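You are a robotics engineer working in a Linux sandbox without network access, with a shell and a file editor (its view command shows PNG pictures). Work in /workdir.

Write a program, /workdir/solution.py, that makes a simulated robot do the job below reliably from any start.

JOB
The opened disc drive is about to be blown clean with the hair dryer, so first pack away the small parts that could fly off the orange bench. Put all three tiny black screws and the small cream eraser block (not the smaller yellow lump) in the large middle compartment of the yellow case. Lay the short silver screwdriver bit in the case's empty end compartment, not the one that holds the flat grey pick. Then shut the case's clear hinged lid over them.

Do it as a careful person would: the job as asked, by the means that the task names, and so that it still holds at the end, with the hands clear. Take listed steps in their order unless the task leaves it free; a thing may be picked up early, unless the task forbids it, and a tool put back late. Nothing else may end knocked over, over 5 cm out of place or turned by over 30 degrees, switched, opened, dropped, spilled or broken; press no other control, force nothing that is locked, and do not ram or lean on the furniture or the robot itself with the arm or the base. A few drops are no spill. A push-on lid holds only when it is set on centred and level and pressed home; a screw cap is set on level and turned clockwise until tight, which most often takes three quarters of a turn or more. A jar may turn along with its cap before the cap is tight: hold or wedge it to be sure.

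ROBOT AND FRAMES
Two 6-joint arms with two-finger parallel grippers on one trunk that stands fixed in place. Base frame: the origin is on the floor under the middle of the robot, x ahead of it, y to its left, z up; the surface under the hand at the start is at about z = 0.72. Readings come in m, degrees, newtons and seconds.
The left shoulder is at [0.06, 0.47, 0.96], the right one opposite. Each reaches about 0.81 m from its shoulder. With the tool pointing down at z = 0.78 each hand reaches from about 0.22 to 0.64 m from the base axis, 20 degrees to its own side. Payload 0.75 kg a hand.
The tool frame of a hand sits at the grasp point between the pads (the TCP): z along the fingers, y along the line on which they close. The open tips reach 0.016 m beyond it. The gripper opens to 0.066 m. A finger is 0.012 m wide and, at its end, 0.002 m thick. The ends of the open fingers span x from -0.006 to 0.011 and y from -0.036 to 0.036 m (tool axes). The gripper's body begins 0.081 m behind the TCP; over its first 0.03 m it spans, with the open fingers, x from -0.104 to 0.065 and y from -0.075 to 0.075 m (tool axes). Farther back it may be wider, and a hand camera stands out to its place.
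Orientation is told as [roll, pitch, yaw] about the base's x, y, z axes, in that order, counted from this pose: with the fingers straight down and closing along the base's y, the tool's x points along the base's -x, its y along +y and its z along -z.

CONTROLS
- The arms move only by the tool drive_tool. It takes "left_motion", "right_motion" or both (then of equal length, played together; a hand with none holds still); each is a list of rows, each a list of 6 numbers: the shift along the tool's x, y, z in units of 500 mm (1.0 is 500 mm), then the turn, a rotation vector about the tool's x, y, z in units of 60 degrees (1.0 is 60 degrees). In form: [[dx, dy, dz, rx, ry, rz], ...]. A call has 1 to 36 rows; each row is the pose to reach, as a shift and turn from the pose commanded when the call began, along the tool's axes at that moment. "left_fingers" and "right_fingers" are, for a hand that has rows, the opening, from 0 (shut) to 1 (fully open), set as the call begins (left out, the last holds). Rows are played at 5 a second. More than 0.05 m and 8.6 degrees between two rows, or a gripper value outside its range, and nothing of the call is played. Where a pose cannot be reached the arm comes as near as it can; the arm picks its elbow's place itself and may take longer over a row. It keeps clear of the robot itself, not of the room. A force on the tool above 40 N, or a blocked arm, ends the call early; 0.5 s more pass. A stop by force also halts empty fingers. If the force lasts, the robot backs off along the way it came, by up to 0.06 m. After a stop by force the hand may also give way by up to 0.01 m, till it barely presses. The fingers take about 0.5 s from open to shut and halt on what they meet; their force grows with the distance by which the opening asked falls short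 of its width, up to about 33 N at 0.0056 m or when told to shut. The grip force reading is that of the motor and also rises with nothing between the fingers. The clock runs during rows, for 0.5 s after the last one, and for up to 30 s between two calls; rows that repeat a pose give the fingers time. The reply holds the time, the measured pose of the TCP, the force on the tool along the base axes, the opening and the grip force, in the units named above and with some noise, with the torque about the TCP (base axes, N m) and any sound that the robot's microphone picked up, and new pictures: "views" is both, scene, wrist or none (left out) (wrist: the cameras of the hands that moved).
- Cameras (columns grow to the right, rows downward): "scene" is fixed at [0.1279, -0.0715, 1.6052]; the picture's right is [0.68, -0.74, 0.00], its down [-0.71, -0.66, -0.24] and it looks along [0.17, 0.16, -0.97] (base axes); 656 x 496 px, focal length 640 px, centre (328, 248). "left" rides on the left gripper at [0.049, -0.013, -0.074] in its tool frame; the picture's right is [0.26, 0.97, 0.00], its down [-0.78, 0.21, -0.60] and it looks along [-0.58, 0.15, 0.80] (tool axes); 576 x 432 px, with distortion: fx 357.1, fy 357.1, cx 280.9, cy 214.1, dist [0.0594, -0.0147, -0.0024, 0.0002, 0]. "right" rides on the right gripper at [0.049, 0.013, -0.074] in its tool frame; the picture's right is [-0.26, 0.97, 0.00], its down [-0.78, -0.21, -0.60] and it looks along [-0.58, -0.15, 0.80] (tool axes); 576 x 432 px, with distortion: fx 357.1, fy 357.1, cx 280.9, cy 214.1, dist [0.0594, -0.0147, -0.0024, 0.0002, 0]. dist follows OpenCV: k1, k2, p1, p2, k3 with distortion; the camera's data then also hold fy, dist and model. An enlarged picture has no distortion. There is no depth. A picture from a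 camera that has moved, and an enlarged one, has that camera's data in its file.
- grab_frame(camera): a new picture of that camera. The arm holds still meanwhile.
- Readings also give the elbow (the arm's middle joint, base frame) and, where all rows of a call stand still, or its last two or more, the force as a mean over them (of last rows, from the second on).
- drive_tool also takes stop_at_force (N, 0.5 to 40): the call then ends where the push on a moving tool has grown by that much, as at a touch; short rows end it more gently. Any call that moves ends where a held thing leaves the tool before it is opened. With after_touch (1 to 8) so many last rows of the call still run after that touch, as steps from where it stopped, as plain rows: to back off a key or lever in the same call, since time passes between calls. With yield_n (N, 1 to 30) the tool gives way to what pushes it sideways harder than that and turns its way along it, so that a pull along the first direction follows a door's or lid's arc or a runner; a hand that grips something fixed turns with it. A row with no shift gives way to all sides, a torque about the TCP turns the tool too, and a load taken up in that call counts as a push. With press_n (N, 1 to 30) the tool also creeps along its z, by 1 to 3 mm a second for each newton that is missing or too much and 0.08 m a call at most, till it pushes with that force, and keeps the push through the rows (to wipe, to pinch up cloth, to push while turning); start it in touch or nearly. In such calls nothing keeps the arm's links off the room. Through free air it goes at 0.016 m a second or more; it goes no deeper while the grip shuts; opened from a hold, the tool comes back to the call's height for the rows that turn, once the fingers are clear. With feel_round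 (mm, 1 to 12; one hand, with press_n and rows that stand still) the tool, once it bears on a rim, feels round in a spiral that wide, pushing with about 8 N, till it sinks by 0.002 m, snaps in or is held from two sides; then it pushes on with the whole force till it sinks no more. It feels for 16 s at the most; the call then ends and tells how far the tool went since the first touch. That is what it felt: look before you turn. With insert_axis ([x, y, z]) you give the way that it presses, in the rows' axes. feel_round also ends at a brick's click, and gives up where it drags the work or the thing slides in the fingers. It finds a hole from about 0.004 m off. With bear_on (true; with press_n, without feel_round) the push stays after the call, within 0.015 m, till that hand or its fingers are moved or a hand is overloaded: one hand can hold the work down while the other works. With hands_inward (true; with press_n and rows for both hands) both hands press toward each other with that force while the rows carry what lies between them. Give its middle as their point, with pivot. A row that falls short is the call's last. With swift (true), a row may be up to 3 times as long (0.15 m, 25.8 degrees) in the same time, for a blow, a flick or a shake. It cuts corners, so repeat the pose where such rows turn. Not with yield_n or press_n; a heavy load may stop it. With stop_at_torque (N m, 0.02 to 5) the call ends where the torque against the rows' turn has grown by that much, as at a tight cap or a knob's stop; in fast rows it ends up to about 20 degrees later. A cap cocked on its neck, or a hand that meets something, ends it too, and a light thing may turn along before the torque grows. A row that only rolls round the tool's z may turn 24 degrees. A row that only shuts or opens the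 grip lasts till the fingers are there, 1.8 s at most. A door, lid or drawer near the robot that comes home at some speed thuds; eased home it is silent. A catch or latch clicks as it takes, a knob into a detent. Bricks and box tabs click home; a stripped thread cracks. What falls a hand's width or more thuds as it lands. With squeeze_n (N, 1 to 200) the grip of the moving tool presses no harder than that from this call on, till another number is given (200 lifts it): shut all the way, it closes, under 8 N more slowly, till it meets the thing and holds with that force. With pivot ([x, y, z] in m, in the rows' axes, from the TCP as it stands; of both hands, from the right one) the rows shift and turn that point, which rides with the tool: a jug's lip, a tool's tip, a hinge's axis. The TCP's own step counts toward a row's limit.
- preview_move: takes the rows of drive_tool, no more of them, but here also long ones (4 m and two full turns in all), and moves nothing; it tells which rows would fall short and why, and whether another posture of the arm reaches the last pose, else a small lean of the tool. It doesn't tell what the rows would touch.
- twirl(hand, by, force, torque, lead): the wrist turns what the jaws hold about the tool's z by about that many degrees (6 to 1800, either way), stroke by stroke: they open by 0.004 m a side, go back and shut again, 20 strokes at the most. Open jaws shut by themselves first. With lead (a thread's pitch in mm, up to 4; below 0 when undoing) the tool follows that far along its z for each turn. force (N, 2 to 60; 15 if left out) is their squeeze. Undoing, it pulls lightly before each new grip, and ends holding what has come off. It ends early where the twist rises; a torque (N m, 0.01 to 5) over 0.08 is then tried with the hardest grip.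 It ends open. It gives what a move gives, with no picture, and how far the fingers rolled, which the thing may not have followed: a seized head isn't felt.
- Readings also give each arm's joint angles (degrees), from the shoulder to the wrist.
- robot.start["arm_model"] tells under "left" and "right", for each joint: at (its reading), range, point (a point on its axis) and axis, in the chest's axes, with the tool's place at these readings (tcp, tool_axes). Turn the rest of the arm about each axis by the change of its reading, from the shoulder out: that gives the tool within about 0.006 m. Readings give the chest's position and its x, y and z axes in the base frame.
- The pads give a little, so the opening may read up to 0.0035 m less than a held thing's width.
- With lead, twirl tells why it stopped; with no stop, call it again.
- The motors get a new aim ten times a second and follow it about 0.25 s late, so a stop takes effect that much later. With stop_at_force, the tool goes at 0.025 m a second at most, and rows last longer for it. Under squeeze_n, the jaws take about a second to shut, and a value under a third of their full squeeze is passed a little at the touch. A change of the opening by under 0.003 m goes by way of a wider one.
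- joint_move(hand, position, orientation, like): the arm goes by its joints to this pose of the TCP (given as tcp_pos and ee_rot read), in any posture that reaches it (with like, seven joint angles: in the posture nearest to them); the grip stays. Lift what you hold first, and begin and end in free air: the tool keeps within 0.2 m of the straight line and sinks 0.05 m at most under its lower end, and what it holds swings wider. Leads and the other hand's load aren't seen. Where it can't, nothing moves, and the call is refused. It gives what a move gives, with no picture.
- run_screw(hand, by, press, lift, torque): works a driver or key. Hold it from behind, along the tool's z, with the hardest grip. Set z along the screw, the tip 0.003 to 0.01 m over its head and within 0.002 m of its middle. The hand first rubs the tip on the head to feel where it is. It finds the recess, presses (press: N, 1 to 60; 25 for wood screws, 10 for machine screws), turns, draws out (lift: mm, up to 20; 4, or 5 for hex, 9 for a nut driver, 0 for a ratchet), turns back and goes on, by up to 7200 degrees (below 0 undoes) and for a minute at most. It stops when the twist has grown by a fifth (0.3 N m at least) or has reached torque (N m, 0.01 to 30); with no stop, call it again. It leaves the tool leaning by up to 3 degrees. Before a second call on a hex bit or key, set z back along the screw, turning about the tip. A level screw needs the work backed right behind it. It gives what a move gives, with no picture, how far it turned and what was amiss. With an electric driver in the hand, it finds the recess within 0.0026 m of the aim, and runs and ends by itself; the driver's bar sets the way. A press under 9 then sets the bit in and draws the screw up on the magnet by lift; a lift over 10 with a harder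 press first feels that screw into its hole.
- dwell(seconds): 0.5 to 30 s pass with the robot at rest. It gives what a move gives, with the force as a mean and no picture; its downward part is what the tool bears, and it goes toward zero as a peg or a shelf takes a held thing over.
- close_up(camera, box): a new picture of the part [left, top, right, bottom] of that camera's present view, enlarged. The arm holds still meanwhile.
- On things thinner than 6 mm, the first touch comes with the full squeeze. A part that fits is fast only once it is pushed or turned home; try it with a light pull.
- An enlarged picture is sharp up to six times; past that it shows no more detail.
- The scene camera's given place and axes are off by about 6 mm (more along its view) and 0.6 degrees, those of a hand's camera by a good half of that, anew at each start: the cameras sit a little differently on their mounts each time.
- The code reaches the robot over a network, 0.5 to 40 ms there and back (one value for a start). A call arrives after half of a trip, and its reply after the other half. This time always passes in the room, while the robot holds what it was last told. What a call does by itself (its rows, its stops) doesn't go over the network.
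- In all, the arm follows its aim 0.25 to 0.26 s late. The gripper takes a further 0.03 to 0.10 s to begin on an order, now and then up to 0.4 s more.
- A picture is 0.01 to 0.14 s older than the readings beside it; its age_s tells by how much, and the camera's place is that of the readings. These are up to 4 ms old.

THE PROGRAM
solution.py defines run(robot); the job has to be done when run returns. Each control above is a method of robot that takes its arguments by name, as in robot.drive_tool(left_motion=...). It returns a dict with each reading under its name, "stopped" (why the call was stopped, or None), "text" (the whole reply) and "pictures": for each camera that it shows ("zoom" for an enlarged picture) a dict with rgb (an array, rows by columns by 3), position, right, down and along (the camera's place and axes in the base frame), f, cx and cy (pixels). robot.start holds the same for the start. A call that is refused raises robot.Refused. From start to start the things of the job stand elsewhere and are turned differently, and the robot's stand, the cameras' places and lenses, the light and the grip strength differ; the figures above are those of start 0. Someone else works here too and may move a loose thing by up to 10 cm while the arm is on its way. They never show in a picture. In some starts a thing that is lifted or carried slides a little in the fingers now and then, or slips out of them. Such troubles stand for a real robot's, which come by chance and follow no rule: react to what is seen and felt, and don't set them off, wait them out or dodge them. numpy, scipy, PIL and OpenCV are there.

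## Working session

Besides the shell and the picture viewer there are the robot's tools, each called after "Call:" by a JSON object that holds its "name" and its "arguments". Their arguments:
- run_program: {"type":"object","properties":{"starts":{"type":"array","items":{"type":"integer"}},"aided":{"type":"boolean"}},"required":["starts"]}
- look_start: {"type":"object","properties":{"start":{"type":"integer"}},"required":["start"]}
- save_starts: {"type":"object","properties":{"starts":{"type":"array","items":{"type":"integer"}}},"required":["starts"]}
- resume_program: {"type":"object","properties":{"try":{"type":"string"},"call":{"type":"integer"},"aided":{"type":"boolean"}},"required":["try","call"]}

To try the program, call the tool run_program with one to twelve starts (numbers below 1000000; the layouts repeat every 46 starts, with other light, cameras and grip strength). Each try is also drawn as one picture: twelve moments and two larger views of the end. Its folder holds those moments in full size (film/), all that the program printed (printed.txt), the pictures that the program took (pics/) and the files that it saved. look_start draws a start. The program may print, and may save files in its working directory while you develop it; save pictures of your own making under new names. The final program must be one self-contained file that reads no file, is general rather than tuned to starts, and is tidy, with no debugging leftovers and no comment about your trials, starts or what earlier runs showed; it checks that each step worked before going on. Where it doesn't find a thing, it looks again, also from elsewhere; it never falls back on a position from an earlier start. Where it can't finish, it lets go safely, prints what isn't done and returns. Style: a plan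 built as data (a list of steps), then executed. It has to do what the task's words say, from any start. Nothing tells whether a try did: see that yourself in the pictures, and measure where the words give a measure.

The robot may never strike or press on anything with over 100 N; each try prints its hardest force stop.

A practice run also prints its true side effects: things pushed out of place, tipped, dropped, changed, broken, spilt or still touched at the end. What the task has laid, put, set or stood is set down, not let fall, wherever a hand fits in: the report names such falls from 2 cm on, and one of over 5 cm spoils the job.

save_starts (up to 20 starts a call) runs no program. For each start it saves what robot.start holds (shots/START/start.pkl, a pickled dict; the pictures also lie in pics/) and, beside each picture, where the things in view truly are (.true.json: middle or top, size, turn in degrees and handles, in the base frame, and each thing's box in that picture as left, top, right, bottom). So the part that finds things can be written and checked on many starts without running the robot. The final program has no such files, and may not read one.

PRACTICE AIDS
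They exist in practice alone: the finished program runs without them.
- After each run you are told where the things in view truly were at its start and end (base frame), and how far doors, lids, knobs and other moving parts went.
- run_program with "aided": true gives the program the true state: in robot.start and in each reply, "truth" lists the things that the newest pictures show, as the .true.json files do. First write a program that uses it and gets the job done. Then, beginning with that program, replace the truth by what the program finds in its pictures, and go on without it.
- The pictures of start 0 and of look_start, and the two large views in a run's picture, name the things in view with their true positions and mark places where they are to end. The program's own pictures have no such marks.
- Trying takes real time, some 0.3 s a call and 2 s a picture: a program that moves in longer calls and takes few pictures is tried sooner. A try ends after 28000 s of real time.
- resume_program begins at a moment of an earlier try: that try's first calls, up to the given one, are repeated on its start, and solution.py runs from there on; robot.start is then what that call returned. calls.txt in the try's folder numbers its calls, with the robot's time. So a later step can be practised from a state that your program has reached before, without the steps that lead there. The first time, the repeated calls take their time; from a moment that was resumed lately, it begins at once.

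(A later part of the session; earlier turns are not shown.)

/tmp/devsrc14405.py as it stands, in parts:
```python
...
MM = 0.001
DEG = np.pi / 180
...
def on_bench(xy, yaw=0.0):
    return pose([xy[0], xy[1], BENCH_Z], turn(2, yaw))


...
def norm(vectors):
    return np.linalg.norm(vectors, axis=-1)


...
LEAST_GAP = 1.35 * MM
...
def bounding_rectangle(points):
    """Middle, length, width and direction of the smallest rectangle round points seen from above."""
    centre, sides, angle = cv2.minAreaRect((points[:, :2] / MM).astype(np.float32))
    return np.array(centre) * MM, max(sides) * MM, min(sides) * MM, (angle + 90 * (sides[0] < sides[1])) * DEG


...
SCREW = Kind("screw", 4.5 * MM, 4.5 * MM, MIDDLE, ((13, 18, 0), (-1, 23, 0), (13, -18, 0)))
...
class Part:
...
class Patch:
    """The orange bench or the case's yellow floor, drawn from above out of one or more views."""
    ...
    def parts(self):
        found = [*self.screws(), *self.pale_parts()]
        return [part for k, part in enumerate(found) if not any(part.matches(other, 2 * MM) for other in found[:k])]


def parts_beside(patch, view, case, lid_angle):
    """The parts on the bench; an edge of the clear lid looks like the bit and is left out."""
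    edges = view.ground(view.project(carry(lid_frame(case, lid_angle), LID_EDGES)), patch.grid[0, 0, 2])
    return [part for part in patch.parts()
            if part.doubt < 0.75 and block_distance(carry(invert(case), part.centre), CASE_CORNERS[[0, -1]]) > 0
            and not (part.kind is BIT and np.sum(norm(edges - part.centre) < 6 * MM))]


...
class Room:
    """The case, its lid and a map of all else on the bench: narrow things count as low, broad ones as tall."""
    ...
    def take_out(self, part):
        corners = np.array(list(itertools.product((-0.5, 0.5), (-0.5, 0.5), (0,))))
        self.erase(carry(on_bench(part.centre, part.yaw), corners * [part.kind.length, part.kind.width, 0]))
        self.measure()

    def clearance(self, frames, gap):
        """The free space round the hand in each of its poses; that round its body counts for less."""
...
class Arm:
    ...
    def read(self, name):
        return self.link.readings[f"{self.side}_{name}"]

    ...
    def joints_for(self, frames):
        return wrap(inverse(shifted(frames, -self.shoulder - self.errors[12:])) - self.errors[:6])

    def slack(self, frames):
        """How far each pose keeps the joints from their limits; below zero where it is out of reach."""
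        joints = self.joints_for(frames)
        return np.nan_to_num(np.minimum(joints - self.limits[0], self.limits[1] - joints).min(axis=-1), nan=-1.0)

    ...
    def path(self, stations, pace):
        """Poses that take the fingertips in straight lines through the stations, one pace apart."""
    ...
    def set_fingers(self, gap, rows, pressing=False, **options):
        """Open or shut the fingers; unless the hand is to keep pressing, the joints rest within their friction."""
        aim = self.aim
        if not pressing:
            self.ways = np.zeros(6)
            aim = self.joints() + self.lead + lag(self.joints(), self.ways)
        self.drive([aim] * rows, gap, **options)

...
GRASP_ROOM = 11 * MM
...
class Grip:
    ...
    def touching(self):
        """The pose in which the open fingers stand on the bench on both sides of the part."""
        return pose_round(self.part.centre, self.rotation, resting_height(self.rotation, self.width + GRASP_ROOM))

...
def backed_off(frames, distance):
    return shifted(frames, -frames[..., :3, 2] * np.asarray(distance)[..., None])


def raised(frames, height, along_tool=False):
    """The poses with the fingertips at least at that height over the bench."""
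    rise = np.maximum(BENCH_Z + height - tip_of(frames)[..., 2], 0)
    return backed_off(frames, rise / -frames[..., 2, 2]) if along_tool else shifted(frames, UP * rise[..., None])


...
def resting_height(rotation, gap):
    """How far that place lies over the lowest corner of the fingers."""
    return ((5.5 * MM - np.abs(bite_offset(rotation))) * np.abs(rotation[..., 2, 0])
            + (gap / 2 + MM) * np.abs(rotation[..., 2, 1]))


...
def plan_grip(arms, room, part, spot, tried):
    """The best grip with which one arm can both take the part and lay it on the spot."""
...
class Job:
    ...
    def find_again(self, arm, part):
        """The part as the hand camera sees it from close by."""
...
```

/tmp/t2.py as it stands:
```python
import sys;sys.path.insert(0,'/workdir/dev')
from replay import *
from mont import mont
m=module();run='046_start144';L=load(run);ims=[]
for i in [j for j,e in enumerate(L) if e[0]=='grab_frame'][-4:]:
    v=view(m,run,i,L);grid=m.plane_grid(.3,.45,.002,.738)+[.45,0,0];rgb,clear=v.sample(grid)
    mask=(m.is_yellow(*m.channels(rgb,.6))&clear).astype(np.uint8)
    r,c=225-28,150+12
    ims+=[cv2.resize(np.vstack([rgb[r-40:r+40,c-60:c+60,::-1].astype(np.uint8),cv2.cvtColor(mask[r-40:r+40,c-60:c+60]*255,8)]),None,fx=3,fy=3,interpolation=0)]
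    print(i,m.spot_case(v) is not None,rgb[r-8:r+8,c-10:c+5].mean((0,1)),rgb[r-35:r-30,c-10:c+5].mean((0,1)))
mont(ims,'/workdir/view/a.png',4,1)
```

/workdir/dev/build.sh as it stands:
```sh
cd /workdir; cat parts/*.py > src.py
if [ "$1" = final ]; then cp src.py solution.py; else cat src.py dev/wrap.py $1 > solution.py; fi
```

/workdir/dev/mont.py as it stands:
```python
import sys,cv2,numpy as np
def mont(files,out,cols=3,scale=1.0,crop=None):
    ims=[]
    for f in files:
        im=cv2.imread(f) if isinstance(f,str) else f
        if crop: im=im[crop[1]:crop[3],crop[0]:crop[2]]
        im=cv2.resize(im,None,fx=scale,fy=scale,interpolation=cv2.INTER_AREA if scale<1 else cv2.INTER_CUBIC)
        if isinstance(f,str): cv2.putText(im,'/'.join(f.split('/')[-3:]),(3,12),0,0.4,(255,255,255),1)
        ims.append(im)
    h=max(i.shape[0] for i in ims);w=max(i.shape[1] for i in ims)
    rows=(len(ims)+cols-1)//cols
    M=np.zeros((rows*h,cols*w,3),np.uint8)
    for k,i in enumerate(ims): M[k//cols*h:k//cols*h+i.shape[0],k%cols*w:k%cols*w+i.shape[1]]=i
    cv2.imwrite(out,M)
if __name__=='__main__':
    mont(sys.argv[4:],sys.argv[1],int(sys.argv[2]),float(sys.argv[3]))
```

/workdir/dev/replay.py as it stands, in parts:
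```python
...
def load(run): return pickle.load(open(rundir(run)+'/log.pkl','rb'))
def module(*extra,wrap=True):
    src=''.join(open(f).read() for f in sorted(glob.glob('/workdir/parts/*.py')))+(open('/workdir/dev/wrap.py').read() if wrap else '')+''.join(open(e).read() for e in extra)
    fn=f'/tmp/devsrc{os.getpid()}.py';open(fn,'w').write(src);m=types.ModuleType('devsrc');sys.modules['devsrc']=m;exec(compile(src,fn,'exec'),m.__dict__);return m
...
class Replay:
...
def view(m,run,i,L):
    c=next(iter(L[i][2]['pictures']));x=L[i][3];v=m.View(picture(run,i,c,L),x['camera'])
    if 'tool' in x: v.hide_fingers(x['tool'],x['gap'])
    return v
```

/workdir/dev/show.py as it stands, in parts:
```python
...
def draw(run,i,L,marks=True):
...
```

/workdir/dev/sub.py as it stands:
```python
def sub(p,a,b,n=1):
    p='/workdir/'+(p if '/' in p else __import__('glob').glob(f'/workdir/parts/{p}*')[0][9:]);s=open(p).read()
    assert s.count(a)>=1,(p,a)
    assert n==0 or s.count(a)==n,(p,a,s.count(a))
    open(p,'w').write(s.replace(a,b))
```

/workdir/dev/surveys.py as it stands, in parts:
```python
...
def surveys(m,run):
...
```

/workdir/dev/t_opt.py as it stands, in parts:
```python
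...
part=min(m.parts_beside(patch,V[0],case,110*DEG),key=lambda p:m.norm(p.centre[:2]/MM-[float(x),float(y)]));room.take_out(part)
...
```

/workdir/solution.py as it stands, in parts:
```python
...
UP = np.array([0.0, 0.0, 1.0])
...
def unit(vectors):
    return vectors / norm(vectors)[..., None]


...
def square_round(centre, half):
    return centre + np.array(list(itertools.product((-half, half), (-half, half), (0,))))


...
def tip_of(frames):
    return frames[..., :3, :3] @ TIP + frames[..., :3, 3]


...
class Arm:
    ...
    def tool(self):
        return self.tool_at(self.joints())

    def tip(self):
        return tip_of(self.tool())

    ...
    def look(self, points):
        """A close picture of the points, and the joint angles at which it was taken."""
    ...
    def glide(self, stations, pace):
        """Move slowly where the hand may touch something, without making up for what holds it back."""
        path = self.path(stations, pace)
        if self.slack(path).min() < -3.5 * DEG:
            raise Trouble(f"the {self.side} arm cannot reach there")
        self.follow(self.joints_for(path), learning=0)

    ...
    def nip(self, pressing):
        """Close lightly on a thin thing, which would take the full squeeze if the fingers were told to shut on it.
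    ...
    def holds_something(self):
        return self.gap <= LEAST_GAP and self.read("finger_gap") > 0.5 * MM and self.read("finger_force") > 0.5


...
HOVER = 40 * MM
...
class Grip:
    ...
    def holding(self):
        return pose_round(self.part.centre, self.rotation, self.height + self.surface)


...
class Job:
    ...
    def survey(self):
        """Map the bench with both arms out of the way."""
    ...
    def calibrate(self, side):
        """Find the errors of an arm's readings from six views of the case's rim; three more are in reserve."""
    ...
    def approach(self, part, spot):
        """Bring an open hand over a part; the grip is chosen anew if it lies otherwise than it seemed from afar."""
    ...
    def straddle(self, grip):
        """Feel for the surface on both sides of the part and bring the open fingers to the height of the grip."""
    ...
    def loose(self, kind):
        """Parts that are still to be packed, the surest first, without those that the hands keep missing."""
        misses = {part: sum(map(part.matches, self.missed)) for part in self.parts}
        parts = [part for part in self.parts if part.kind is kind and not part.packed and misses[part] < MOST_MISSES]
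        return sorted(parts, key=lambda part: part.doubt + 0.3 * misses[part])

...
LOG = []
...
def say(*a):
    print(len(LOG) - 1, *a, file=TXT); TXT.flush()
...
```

View /workdir/view/a.png

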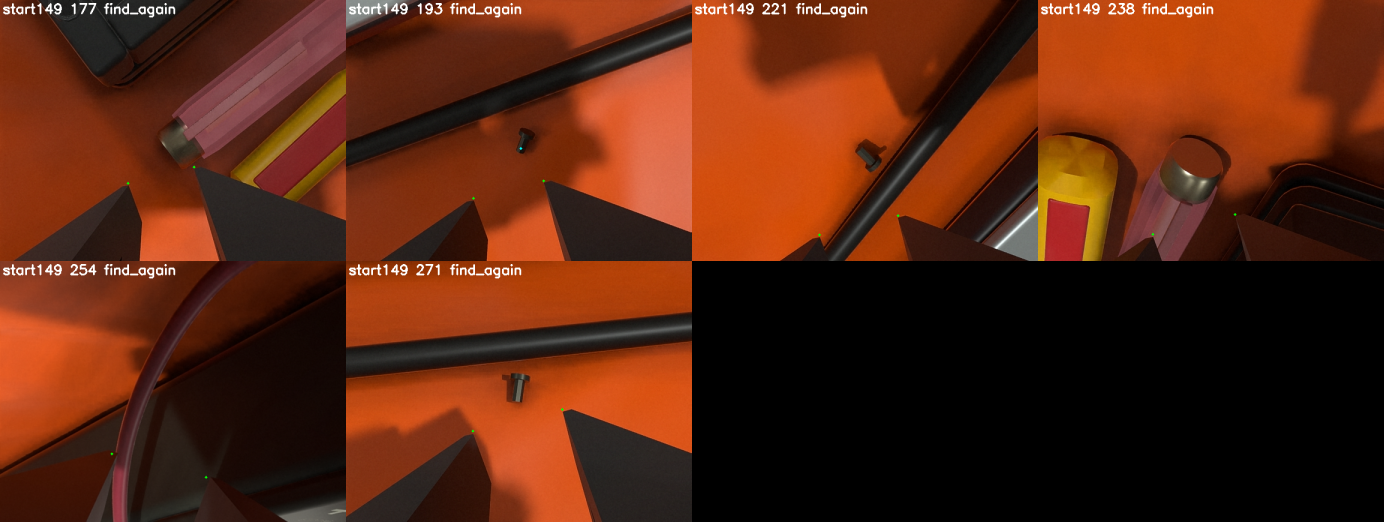

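```bash
cd /workdir; cat > /tmp/e1.py <<'E'
import sys;sys.path.insert(0,'/workdir/dev')
from sub import sub
sub('20','''    mask = cv2.morphologyEx(mask, cv2.MORPH_CLOSE, np.ones((5, 5), np.uint8))
    found = []
    for outline in cv2.findContours(mask, cv2.RETR_EXTERNAL, cv2.CHAIN_APPROX_NONE)[0]:
        centre, length, width, yaw = bounding_rectangle(grid[outline[:, 0, 1], outline[:, 0, 0]])
        misfit = abs(length - 134 * MM) + abs(width - 82 * MM)
        if misfit < 35 * MM:
            found.append((misfit, on_bench(centre, yaw)))
''','''    found = []
    # A gleam on the shut lid breaks the yellow up, so wider and wider gaps are bridged.
    for cells in (5, 21, 61):
        joined = cv2.morphologyEx(mask, cv2.MORPH_CLOSE, np.ones((cells, cells), np.uint8))
        for outline in cv2.findContours(joined, cv2.RETR_EXTERNAL, cv2.CHAIN_APPROX_NONE)[0]:
            centre, length, width, yaw = bounding_rectangle(grid[outline[:, 0, 1], outline[:, 0, 0]])
            misfit = abs(length - 134 * MM) + abs(width - 82 * MM)
            if misfit < 35 * MM:
                found.append(((cells, misfit), on_bench(centre, yaw)))
''')
sub('50','''tolerance=6 * MM, gap=None):
        """Move through free air and correct what is missing at the end; the tolerance may differ by axis."""''','''tolerance=6 * MM, gap=None, patience=3):
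        """Move through free air and correct what is missing at the end.

        The tolerance may differ by axis; it widens after as many corrections as the patience allows.
        """''')
sub('50','np.array([0, 0, 0, 0.2, 0.5, 1, 2, 4]) * MM','np.r_[np.zeros(patience), 0.1, 0.2, 0.5, 1, 2, 4] * MM')
sub('50','self.set_fingers(LEAST_GAP, 3,','self.set_fingers(LEAST_GAP, 5,')
sub('60','''# A standing screw is taken by its shank, this far over the bench: pinched at the rim of its flat head, it shoots off.
SHANK_HOLD = 2.8 * MM''','''# A standing screw is taken by its shank, just over its flat head: met higher up it tips over, and pinched at the
# head's rim it shoots off.
SHANK_HOLD = 1.9 * MM''')
sub('60','''    @property
    def height(self):
        """How far over the part's underside the fingers take it."""
        least = resting_height(self.rotation, self.width + GRASP_ROOM)
        over_head = SHANK_HOLD + 1.6 * MM * np.abs(np.sin(self.pitch))
        return np.maximum(least + 0.4 * MM, over_head) if self.part.upright else least
''','''    @property
    def least_height(self):
        return resting_height(self.rotation, self.width + GRASP_ROOM)

    @property
    def height(self):
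        """How far over the part's underside the fingers take it."""
        return np.maximum(self.least_height + 0.7 * MM, SHANK_HOLD) if self.part.upright else self.least_height
''')
sub('60','self.rotation, resting_height(self.rotation, self.width + GRASP_ROOM))','self.rotation, self.least_height)')
sub('60','''        if part.kind is SCREW and not part.upright:
            costs = 2 * costs + 8 * np.sin(grips.across) ** 2
''','''        if part.kind is SCREW:
            costs = 2 * costs + (np.maximum(grips.least_height - 1.4 * MM, 0) / (0.4 * MM)) ** 2
            costs += 0 if part.upright else 8 * np.sin(grips.across) ** 2
''')
sub('70','np.array([1.3, 1.3, 1.0]) * MM)','np.array([1.3, 1.3, 0.55]) * MM, patience=14)')
E
python /tmp/e1.py; python /tmp/t2.py; cat dev/surveys.py; ls dev/t_opt.py; head -30 dev/t_opt.py
```

```text
199 True [136.44 111.52  60.19] [145.69  58.46  24.64]
218 True [155.6  143.36 118.55] [160.13  65.57  28.92]
219 True [155.7  143.49 118.69] [160.22  65.52  28.95]
232 True [158.7  147.14 121.95] [161.46  66.17  28.99]
"""surveys(run) yields (index, case, views, whole) of each logged survey"""
from replay import *
def surveys(m,run):
    L=load(run);views=[]
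    for i,e in enumerate(L):
        x=e[3]
        if 'camera' in x and 'tool' not in x:
            if e[0]=='grab_frame': views=[]
            views.append(i)
        if 'fix' in x:
            V=[]
            for k in views:
                p=picture(run,k,next(iter(L[k][2]['pictures'])),L);V.append(m.View(p,x['fix']@m.camera_of(p)))
            yield i,x['case'],V,[L[k][3].get('by') for k in views]
dev/t_opt.py
"""t_opt.py run survey x y: grips for the screw near x,y (mm)"""
import sys;sys.path.insert(0,'/workdir/dev')
from replay import *
from surveys import surveys
np.set_printoptions(precision=0,suppress=True,linewidth=200)
m=module(wrap=False);MM=m.MM;DEG=m.DEG
run,idx,x,y=sys.argv[1:5];L=load(run);R=Replay(run);job=m.Job(R)
for e in L:
    if 'errors' in e[3]: job.arms[e[3]['side']].errors=e[3]['errors']
case,V=[(c,v) for i,c,v,by in surveys(m,run) if i==int(idx)][0]
patch=m.Patch(V[3:],m.on_bench(m.WORK_MIDDLE),*m.WORK_HALF,.5*MM);room=m.Room(case,110*DEG,patch,V[0])
part=min(m.parts_beside(patch,V[0],case,110*DEG),key=lambda p:m.norm(p.centre[:2]/MM-[float(x),float(y)]));room.take_out(part)
print(m.carry(m.invert(case),part.centre)/MM)
for arm in job.arms.values():
    *ang,costs=m.leanings(np.arange(0,360,15)*DEG);g=m.Grip(arm,part,*ang);F=g.touching()
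    st=np.array([F,m.backed_off(F,m.HOVER/2),m.backed_off(F,m.HOVER),m.raised(F,m.TRAVEL_HEIGHT,True)]);sl=arm.slack(st);ok=np.flatnonzero(sl[:3].min(0)>0)
    fr=np.concatenate([room.clearance(st[:,b],g.width+m.GRASP_ROOM) for b in np.array_split(ok,20)],axis=1)
    for j in np.argsort(-np.minimum(fr.min(0),.004)+costs[ok]*.0002)[:10]: k=ok[j];print(arm.side,np.array([m.wrap(part.yaw+ang[0][k]),ang[1][k],ang[2][k]])/DEG,round(costs[k],1),fr[:,j]/MM*10,sl[:,k]/DEG)
try: g=m.plan_grip(job.arms.values(),room,part,m.SCREW.spots[2],[]);print(g.arm.side,np.array([m.wrap(part.yaw+g.across),g.pitch,g.roll])/DEG)
except m.Trouble as t: print(t)
```

```bash
cd /workdir; nproc; cat > dev/t_plan.py <<'E'
"""t_plan.py globs: grips planned for the screws that were really taken"""
import os;os.environ['OMP_NUM_THREADS']=os.environ['OPENBLAS_NUM_THREADS']='1'
import sys;sys.path.insert(0,'/workdir/dev')
from replay import *
from surveys import surveys
import re,multiprocessing as mp
m=module(wrap=False);MM=m.MM;DEG=m.DEG
def one(run):
    L=load(run);job=m.Job(Replay(run));out=[]
    for e in L:
        if 'errors' in e[3]: job.arms[e[3]['side']].errors=e[3]['errors']
    i,case,V,by=next(surveys(m,run))
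    patch=m.Patch(V[3:],m.on_bench(m.WORK_MIDDLE),*m.WORK_HALF,.5*MM);room=m.Room(case,110*DEG,patch,V[0]);parts=m.parts_beside(patch,V[0],case,110*DEG)
    T=open(run+'/dev.txt').read().split('\n')
    for l,nx in zip(T,T[1:]):
        if ' grip screw' not in l or 'seen' not in nx: continue
        xy,ang=[np.array(s.split(),float) for s in re.findall(r'\[(.*?)\]',l)]
        ps=[p for p in parts if p.kind is m.SCREW and m.norm(p.centre[:2]/MM-xy)<2]
        if not ps: continue
        parts.remove(ps[0]);room.take_out(ps[0])
        try:
            g=m.plan_grip(job.arms.values(),room,ps[0],m.SCREW.spots[len(out)%3],[]);F=g.touching();st=np.array([F,m.backed_off(F,.4*m.HOVER),m.raised(F,m.TRAVEL_HEIGHT,True)])
            out.append((os.path.basename(run)[9:],i,xy.round().tolist(),ang[1:].tolist(),[round(g.pitch/DEG),round(g.roll/DEG)],'elbow',round(g.arm.joints_for(F)[2]/DEG),'slack',round(g.arm.slack(st).min()/DEG),'free',round(room.clearance(st,.0155).min()/MM,1)))
        except m.Trouble as t: out.append((run,i,xy,ang[1:].tolist(),[99,99],t))
    return out
if __name__=='__main__':
    runs=sorted(sum((glob.glob('/workdir/runs/'+a) for a in sys.argv[1:]),[]))
    R=sum(mp.Pool(4).map(one,runs),[]);print(len(R))
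    for r in R:
        if abs(r[3][0])>10 or abs(r[4][0])>10 or r[3][1] or r[4][1]: print(*r)
E
time python dev/t_plan.py '040*' '041*' '045*' '046*'
```

```text
2
148
103 13 [657.0, -215.0] [30.0, 5.0] [25, 0] elbow 54 slack 5 free 2.2
107 13 [607.0, -79.0] [35.0, 0.0] [30, 0] elbow 50 slack 3 free 13.7
117 13 [472.0, -60.0] [40.0, 10.0] [40, 0] elbow 52 slack 1 free 0.4
21 9 [236.0, -16.0] [20.0, 0.0] [15, 0] elbow 65 slack 12 free 3.4
248 13 [228.0, -14.0] [20.0, 0.0] [20, 0] elbow 64 slack 10 free 3.9
109 13 [594.0, -169.0] [-15.0, 0.0] [15, 0] elbow 52 slack 6 free 5.1
110 13 [244.0, -0.0] [15.0, 0.0] [15, 0] elbow 74 slack 16 free 5.1
111 14 [656.0, -176.0] [30.0, 0.0] [30, 0] elbow 57 slack 5 free 16.7
112 13 [612.0, -118.0] [25.0, 0.0] [25, 0] elbow 57 slack 6 free 16.9
116 9 [361.0, 112.0] [30.0, 5.0] [25, 0] elbow 51 slack 3 free 17.9
116 9 [478.0, 74.0] [40.0, -5.0] [-5, 0] elbow 56 slack 8 free 11.5
122 14 [387.0, 100.0] [30.0, 0.0] [25, 0] elbow 52 slack 4 free 18.7
127 12 [312.0, 149.0] [35.0, 0.0] [5, 0] elbow 103 slack 30 free 23.2
127 12 [437.0, 48.0] [25.0, 0.0] [25, 0] elbow 57 slack 7 free 18.7
128 11 [230.0, 118.0] [20.0, 0.0] [20, 0] elbow 101 slack 28 free 5.4
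128 11 [560.0, -108.0] [20.0, 0.0] [15, 0] elbow 52 slack 5 free 6.7
129 13 [496.0, 36.0] [30.0, 0.0] [25, 0] elbow 51 slack 4 free 7.3
129 13 [670.0, -213.0] [30.0, 5.0] [25, 0] elbow 53 slack 4 free 2.2
131 14 [668.0, -190.0] [40.0, 0.0] [35, 0] elbow 51 slack 2 free 14.5
132 11 [384.0, 67.0] [20.0, 0.0] [15, 0] elbow 52 slack 5 free 16.7
132 11 [310.0, 151.0] [35.0, 0.0] [0, 0] elbow 104 slack 26 free 26.0
135 13 [355.0, 108.0] [25.0, 0.0] [25, 0] elbow 55 slack 5 free 14.8
136 14 [285.0, 94.0] [-15.0, 0.0] [15, 0] elbow 55 slack 7 free 10.6
139 12 [350.0, 127.0] [30.0, 5.0] [0, 0] elbow 98 slack 26 free 24.6
139 12 [482.0, -15.0] [-15.0, -5.0] [-10, -5] elbow 47 slack 3 free 5.4
139 12 [438.0, -157.0] [20.0, 0.0] [20, 0] elbow 98 slack 18 free 4.4
140 14 [569.0, -88.0] [25.0, 0.0] [20, 0] elbow 52 slack 5 free 7.0
140 14 [218.0, 42.0] [30.0, 0.0] [25, 0] elbow 79 slack 17 free 3.2
141 13 [471.0, 16.0] [40.0, 15.0] [-45, -5] elbow 56 slack 2 free 0.5
142 12 [440.0, -5.0] [-15.0, 0.0] [-10, 0] elbow 51 slack 5 free 4.7
144 14 [396.0, 113.0] [35.0, 0.0] [30, 0] elbow 55 slack 5 free 16.7
145 9 [393.0, -152.0] [25.0, 0.0] [25, 0] elbow 107 slack 14 free 5.2
146 13 [450.0, 58.0] [30.0, 0.0] [25, 0] elbow 51 slack 4 free 11.9
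146 13 [464.0, -148.0] [25.0, 0.0] [20, 0] elbow 89 slack 22 free 4.0
149 13 [669.0, -214.0] [25.0, 5.0] [20, 0] elbow 50 slack 4 free 2.4
149 13 [717.0, 301.0] [-50.0, 15.0] [-50, 15] elbow 56 slack 0 free -1.7
real	3m3.558s
user	5m23.267s
sys	0m13.989s
```

```bash
cd /workdir; python - <<'E'
import sys;sys.path.insert(0,'/workdir/dev')
from sub import sub
sub('60','''        if part.kind is SCREW:
            costs = 2 * costs + (np.maximum(grips.least_height - 1.4 * MM, 0) / (0.4 * MM)) ** 2
            costs += 0 if part.upright else 8 * np.sin(grips.across) ** 2
''','''        if part.kind is SCREW:
            costs = costs + (grips.least_height / MM) ** 2
            if not part.upright:
                costs = 2 * costs + 8 * np.sin(grips.across) ** 2
''')
E
python dev/t_opt.py 046_start141 13 471 16; python dev/t_opt.py 040_start117 13 472 -60 | tail -1;  python dev/show.py 046_start141 3 0.7 3 4 5
```

```text
[-29. -61.   3.]
left [-75. -25.   5.] 1.9 [-42. -41. -42. 686.] [10. 14. 18. 25.]
left [-60. -30.   0.] 2.2 [-36. -42. -41. 812.] [10. 10. 10. 15.]
left [120.  25.   0.] 1.0 [-41. -43. -45. 696.] [11. 15. 18. 19.]
left [120.  25.   5.] 1.3 [-44. -42. -44. 666.] [10. 14. 17. 25.]
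left [105.  30.   0.] 1.5 [-43. -44. -43. 736.] [11. 15. 18. 24.]
left [120.  35.   5.] 2.4 [-42. -42. -38. 915.] [ 6.  6.  6. 12.]
left [105.  25.  -5.] 1.3 [-45. -43. -41. 686.] [11. 15. 18. 24.]
left [135.  30.   5.] 1.8 [-44. -43. -27. 847.] [1. 1. 1. 1.]
left [120.  30.   5.] 1.8 [-44. -43. -41. 780.] [12. 13. 13. 19.]
left [135.  15.  10.] 1.5 [-45. -45. -43. 525.] [2. 2. 2. 2.]
right [-60.  40.  15.] 5.6 [ 55. 137. 196. 525.] [ 1.  4.  7. 24.]
right [120. -40. -15.] 6.6 [ 41. 113. 183. 819.] [ 1.  5.  8. 24.]
right [-60.  40.  20.] 7.8 [ 44. 121. 196. 510.] [ 4.  7. 10. 28.]
right [120. -40. -20.] 8.8 [ 47. 113. 182. 769.] [ 4.  8. 11. 29.]
right [120. -45. -20.] 9.7 [ 62. 153. 191. 540.] [ 2.  5.  8. 26.]
right [105. -50.  -5.] 6.1 [ 30. 118. 204. 530.] [ 1.  4.  7. 26.]
right [105. -50. -15.] 8.6 [ 29. 110. 166. 502.] [ 5.  9. 12. 33.]
right [105. -50. -10.] 7.0 [ 25. 113. 175. 516.] [ 4.  7. 10. 30.]
right [105. -50. -20.] 10.7 [ 25.  98. 158. 487.] [ 7. 10. 13. 29.]
right [105. -45.  -5.] 5.1 [  5.  81. 163. 784.] [ 2.  6.  9. 27.]
right [105. -45.  -5.]
right [-60.  40.   0.]
3
```

View /workdir/view/a.png

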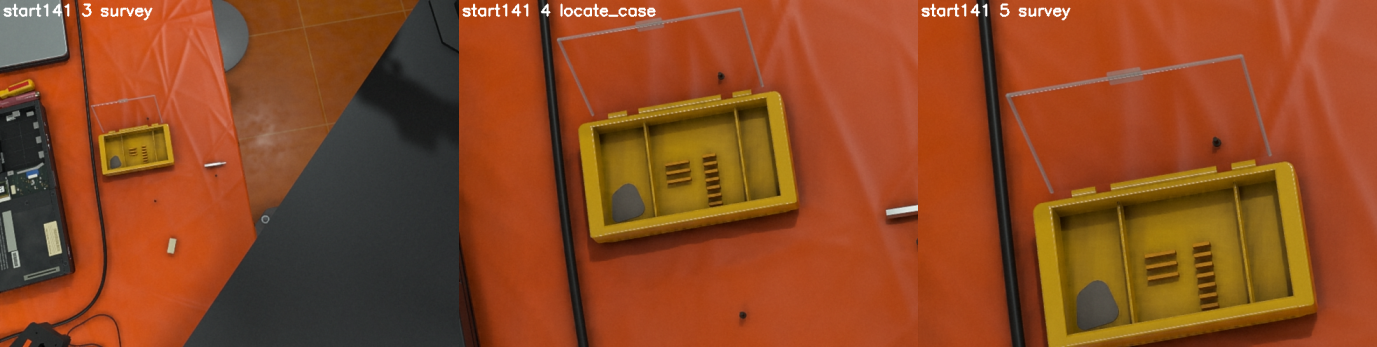

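```bash
cd /workdir; cat dev/t_fa.py | head -30; cat > dev/t_again.py <<'E'
"""t_again.py globs: rerun find_again on all logged close looks at screws; prints where the result differs from the log"""
import os;os.environ['OMP_NUM_THREADS']=os.environ['OPENBLAS_NUM_THREADS']='1'
import sys;sys.path.insert(0,'/workdir/dev')
from replay import *
import re,multiprocessing as mp
m=module(wrap=False);MM=m.MM;DEG=m.DEG;FS=[];_f=m.fit_screw
def fs(*a): r=_f(*a);FS.append(round(r[1],2));return r
m.fit_screw=fs
def one(run):
    L=load(run);out=[];T=open(run+'/dev.txt').read().split('\n');kind=None
    for l in T:
        w=l.split()
        if len(w)>2 and w[1]=='grip': kind=w[2]
        if kind=='screw' and (' seen screw' in l or 'screw is not where' in l):
            i=int(w[0]);x=L[i][3];v=view(m,run,i,L);c=x['points'].mean(0);part=m.Part(m.SCREW,c,0,c[2]>.725,0,True)
            class A: look=staticmethod(lambda p:(v,None))
            FS.clear()
            try: r=m.Job.find_again(None,A,part)
            except m.Trouble: r=None
            was='centre' in x
            out.append((os.path.basename(run),i,was,r is not None,round(m.norm(r.centre-x['centre'])/MM,1) if was and r else 0,w[-1] if was else '',list(FS)))
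    return out
if __name__=='__main__':
    runs=sorted(sum((glob.glob('/workdir/runs/'+a) for a in sys.argv[1:]),[]))
    R=sum(mp.Pool(2).map(one,runs),[]);print(len(R),'refused before',sum(not r[2] for r in R),'likeness',np.percentile([r[6][-1] for r in R if r[3]],[0,1,5,50]))
    for r in R:
        if r[2]!=r[3] or r[4]>.5 or (not r[3] and r[6]): print(*r)
E
time python dev/t_again.py '030*' '039*' '040*' '041*' '045*' '046*'
```

```text
"""find_again on all logged close views"""
import sys;sys.path.insert(0,'/workdir/dev')
from replay import *
m=module(wrap=False);n=0;sc=[]
fs=m.fit_screw
def f(*a):
    r=fs(*a);sc.append(r[1]);return r
m.fit_screw=f
for run in sorted(glob.glob('/workdir/runs/'+sys.argv[1])):
    L=load(run)
    for i,e in enumerate(L):
        if 'kind' in e[3] and 'centre' in e[3]:
            v=view(m,run,i,L);A=type('A',(),{'look':lambda s,p:(v,None)})();k=getattr(m,e[3]['kind'].upper());n+=1
            p=m.Part(k,e[3]['centre'],e[3]['yaw'],e[3]['centre'][2]>.725,0,k is m.SCREW)
            try:
                q=m.Job.find_again(None,A,p)
                if m.norm(q.centre-p.centre)>(.0012 if q.upright or k is not m.SCREW else .003): print(run[-12:],i,k.name,((q.centre-p.centre)*1000).round(1),q.upright)
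            except m.Trouble: print(run[-12:],i,k.name,'MISSED')
print(n,np.sort(sc)[:8].round(2))
263 refused before 36 likeness [0.7    0.7325 0.8725 0.94  ]
030_start118 120 False False 0  [0.51]
030_start118 177 False False 0  [0.46]
030_start118 193 True False 0 0.59 [0.59]
039_start2004 114 False False 0  [0.45]
040_start103 122 False False 0  [0.46]
045_start129 177 False False 0  [0.47]
046_start149 221 False False 0  [0.29]
046_start149 271 False False 0  [0.45]
046_start149 321 False False 0  [0.49]
real	0m24.123s
user	0m40.457s
sys	0m1.120s
```

```bash
cd /workdir; python - <<'E'
import sys;sys.path.insert(0,'/workdir/dev')
from sub import sub
sub('30','''0, 1) * patch.clear
    half, fits''','''0, 1) * patch.clear
    neighbours = ndimage.binary_propagation(np.zeros_like(black), mask=black > 0.6, border_value=1)
    black[ndimage.binary_dilation(neighbours, iterations=4)] = 0
    half, fits''')
E
python dev/t_again.py '030*' '039*' '040*' '041*' '045*' '046*'; python dev/t_again.py '029*' '043*' '044*' '047*' '048*' '049*'
```

```text
263 refused before 36 likeness [0.71   0.8328 0.88   0.94  ]
030_start118 120 False False 0  [0.51]
030_start118 177 False False 0  [0.46]
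030_start118 193 True False 0 0.59 [0.61]
030_start93 195 True True 2.6 0.72 [0.92]
030_start93 199 True True 1.9 0.71 [0.92]
039_start2004 114 False False 0  [0.46]
040_start103 122 False False 0  [0.46]
045_start129 177 False False 0  [0.47]
046_start149 193 True True 2.8 0.77 [0.84]
046_start149 197 True True 2.7 0.8 [0.87]
046_start149 221 False True 0  [0.85]
046_start149 271 False True 0  [0.88]
046_start149 321 False True 0  [0.88]multiprocessing.pool.RemoteTraceback: 
"""
Traceback (most recent call last):
  File "/workdir/dev/t_again.py", line 15, in one
    i=int(w[0]);x=L[i][3];v=view(m,run,i,L);c=x['points'].mean(0);part=m.Part(m.SCREW,c,0,c[2]>.725,0,True)
                            ~~~~^^^^^^^^^^^
  File "/workdir/dev/replay.py", line 25, in view
    c=next(iter(L[i][2]['pictures']));x=L[i][3];v=m.View(picture(run,i,c,L),x['camera'])
                                                         ~~~~~~~^^^^^^^^^^^
  File "/workdir/dev/replay.py", line 5, in picture
    p=dict(L[i][2]['pictures'][c]);p['rgb']=cv2.imread(picfile(run,i,c,L))[...,::-1].copy();return p
                                                       ~~~~~~~^^^^^^^^^^^
  File "/workdir/dev/replay.py", line 6, in picfile
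    def picfile(run,i,c,L): return sorted(glob.glob(f'{rundir(run)}/pics/*_{c}.png'),key=lambda f:int(os.path.basename(f).split('_')[0]))[sum(c in e[2]['pictures'] for e in L[:i])]
                                   ~~~~~~~~~~~~~~~~~~~~~~~~~~~~~~~~~~~~~~~~~~~~~~~~~~~~~~~~~~~~~~~~~~~~~~~~~~~~~~~~~~~~~~~~~~~~~~~~~~~~~~^^^^^^^^^^^^^^^^^^^^^^^^^^^^^^^^^^^^^^^^^^^
IndexError: list index out of range
"""

The above exception was the direct cause of the following exception:

Traceback (most recent call last):
  File "/workdir/dev/t_again.py", line 25, in <module>
    R=sum(mp.Pool(2).map(one,runs),[]);print(len(R),'refused before',sum(not r[2] for r in R),'likeness',np.percentile([r[6][-1] for r in R if r[3]],[0,1,5,50]))
          ~~~~~~~~~~~~~~^^^^^^^^^^
IndexError: list index out of range
```

```bash
cd /workdir; cat > /tmp/t3.py <<'E'
import sys;sys.path.insert(0,'/workdir/dev')
from show import *
ims=[]
for r,ii in (('030_start118',(120,177,193)),('039_start2004',(114,)),('040_start103',(122,)),('045_start129',(177,))):
    L=load(r);ims+=[draw(r,i,L) for i in ii]
mont(ims,'/workdir/view/a.png',3,.7)
E
python /tmp/t3.py
```

```text
(no output)
```

View /workdir/view/a.png

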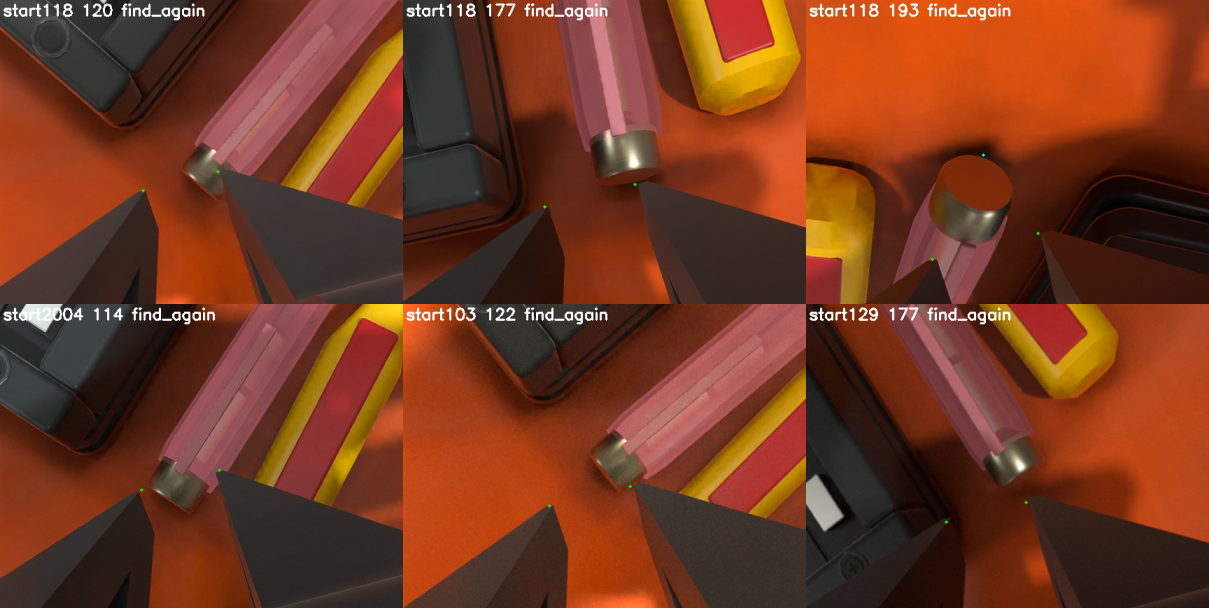

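```bash
cd /workdir; cat > dev/g15.py <<'E'

def trial(robot):
    job = Job(robot); job.survey(); job.calibrate('left'); job.calibrate('right')
    rng = np.random.default_rng(int(abs(job.room.case[0, 3]) * 1e5))
    part = None; used = []; lying = 0
    for n in range(130):
        if len(LOG) > 1900: break
        try:
            if part is None or n % 12 == 0:
                if n: job.survey()
                ps = sorted((p for p in job.loose(SCREW) if p.doubt < .5 and not p.in_case and not any(norm(p.centre - u) < 8 * MM for u in used)), key=lambda p: p.centre[1])
                if not ps: break
                part = ps[n // 12 % len(ps)]
            job.tried = job.tried[-1:] if rng.random() < .4 else []
            try: grip = job.approach(part, SCREW.spots[0])
            except Trouble: job.missed += [part] * 2; raise
            arm = grip.arm; part = grip.part
            if not part.upright:
                lying += 1
                if lying % 7 == 0: used.append(part.centre); part = None; continue
            k0 = len(LOG)
            job.straddle(grip)
            floor = tip_of(grip.holding())[2] - grip.height
            R = grip.rotation; hx = unit(R[:, 0] * [1, 1, 0]); hy = unit(R[:, 1] * [1, 1, 0])
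            k = len(LOG) - 1; t0 = arm.tip(); why = ''; after = None; t1 = t0
            try:
                arm.nip(not part.upright); t1 = arm.tip()
                if n % 5 == 4 and n > 40 or arm.read('finger_gap') > 2.3 * MM or not part.upright:
                    here = arm.tool(); arm.glide([backed_off(here, 7 * MM)], 6 * MM); after = (round(arm.read('finger_gap') / MM, 1), arm.read('finger_force')); arm.glide([here], 3 * MM)
            except Trouble as t: why = 'left' if 'held' in str(t) else 'nothing' if 'nothing' in str(t) else str(t)[-80:]
            ok = not why and arm.holds_something()
            seq = [(round(e[2][arm.side + '_finger_gap'] / MM, 1), round(e[2][arm.side + '_finger_force'], 1)) for e in LOG[k + 1:] if 'squeeze_n' in e[1]]
            if not ok: arm.look(square_round(part.centre, 25 * MM))
            say('TRY', repr(dict(k=k, n=k - k0, ok=bool(ok), up=part.upright, pitch=round(grip.pitch / DEG), roll=round(grip.roll / DEG), h=round(float(t0[2] - floor) / MM, 1), want=round(float(grip.height) / MM, 1), surface=round(float(grip.surface) / MM, 1),
                off=(np.array([hx, hy]) @ (tip_of(grip.holding()) - t0) / MM).round(1).tolist(), d=(np.array([hx, hy, UP]) @ (t1 - t0) / MM).round(1).tolist(), xy=(part.centre[:2] / MM).round(1).tolist(), hx=hx[:2].round(2).tolist(), side=arm.side, seq=seq, why=why, after=after)))
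            arm.set_fingers(grip.width + GRASP_ROOM, 2, True, squeeze_n=200)
            arm.glide([backed_off(grip.holding(), HOVER)], 10 * MM)
            if not ok: part = None
        except Trouble:
            part = None
E
bash dev/build.sh dev/g15.py; python -c "import ast;ast.parse(open('solution.py').read())"; rm -rf runs/029* runs/043* runs/044*; df -h . | tail -1
```

```text
/dev/vda        252G  7.7G   74G  10% /
```

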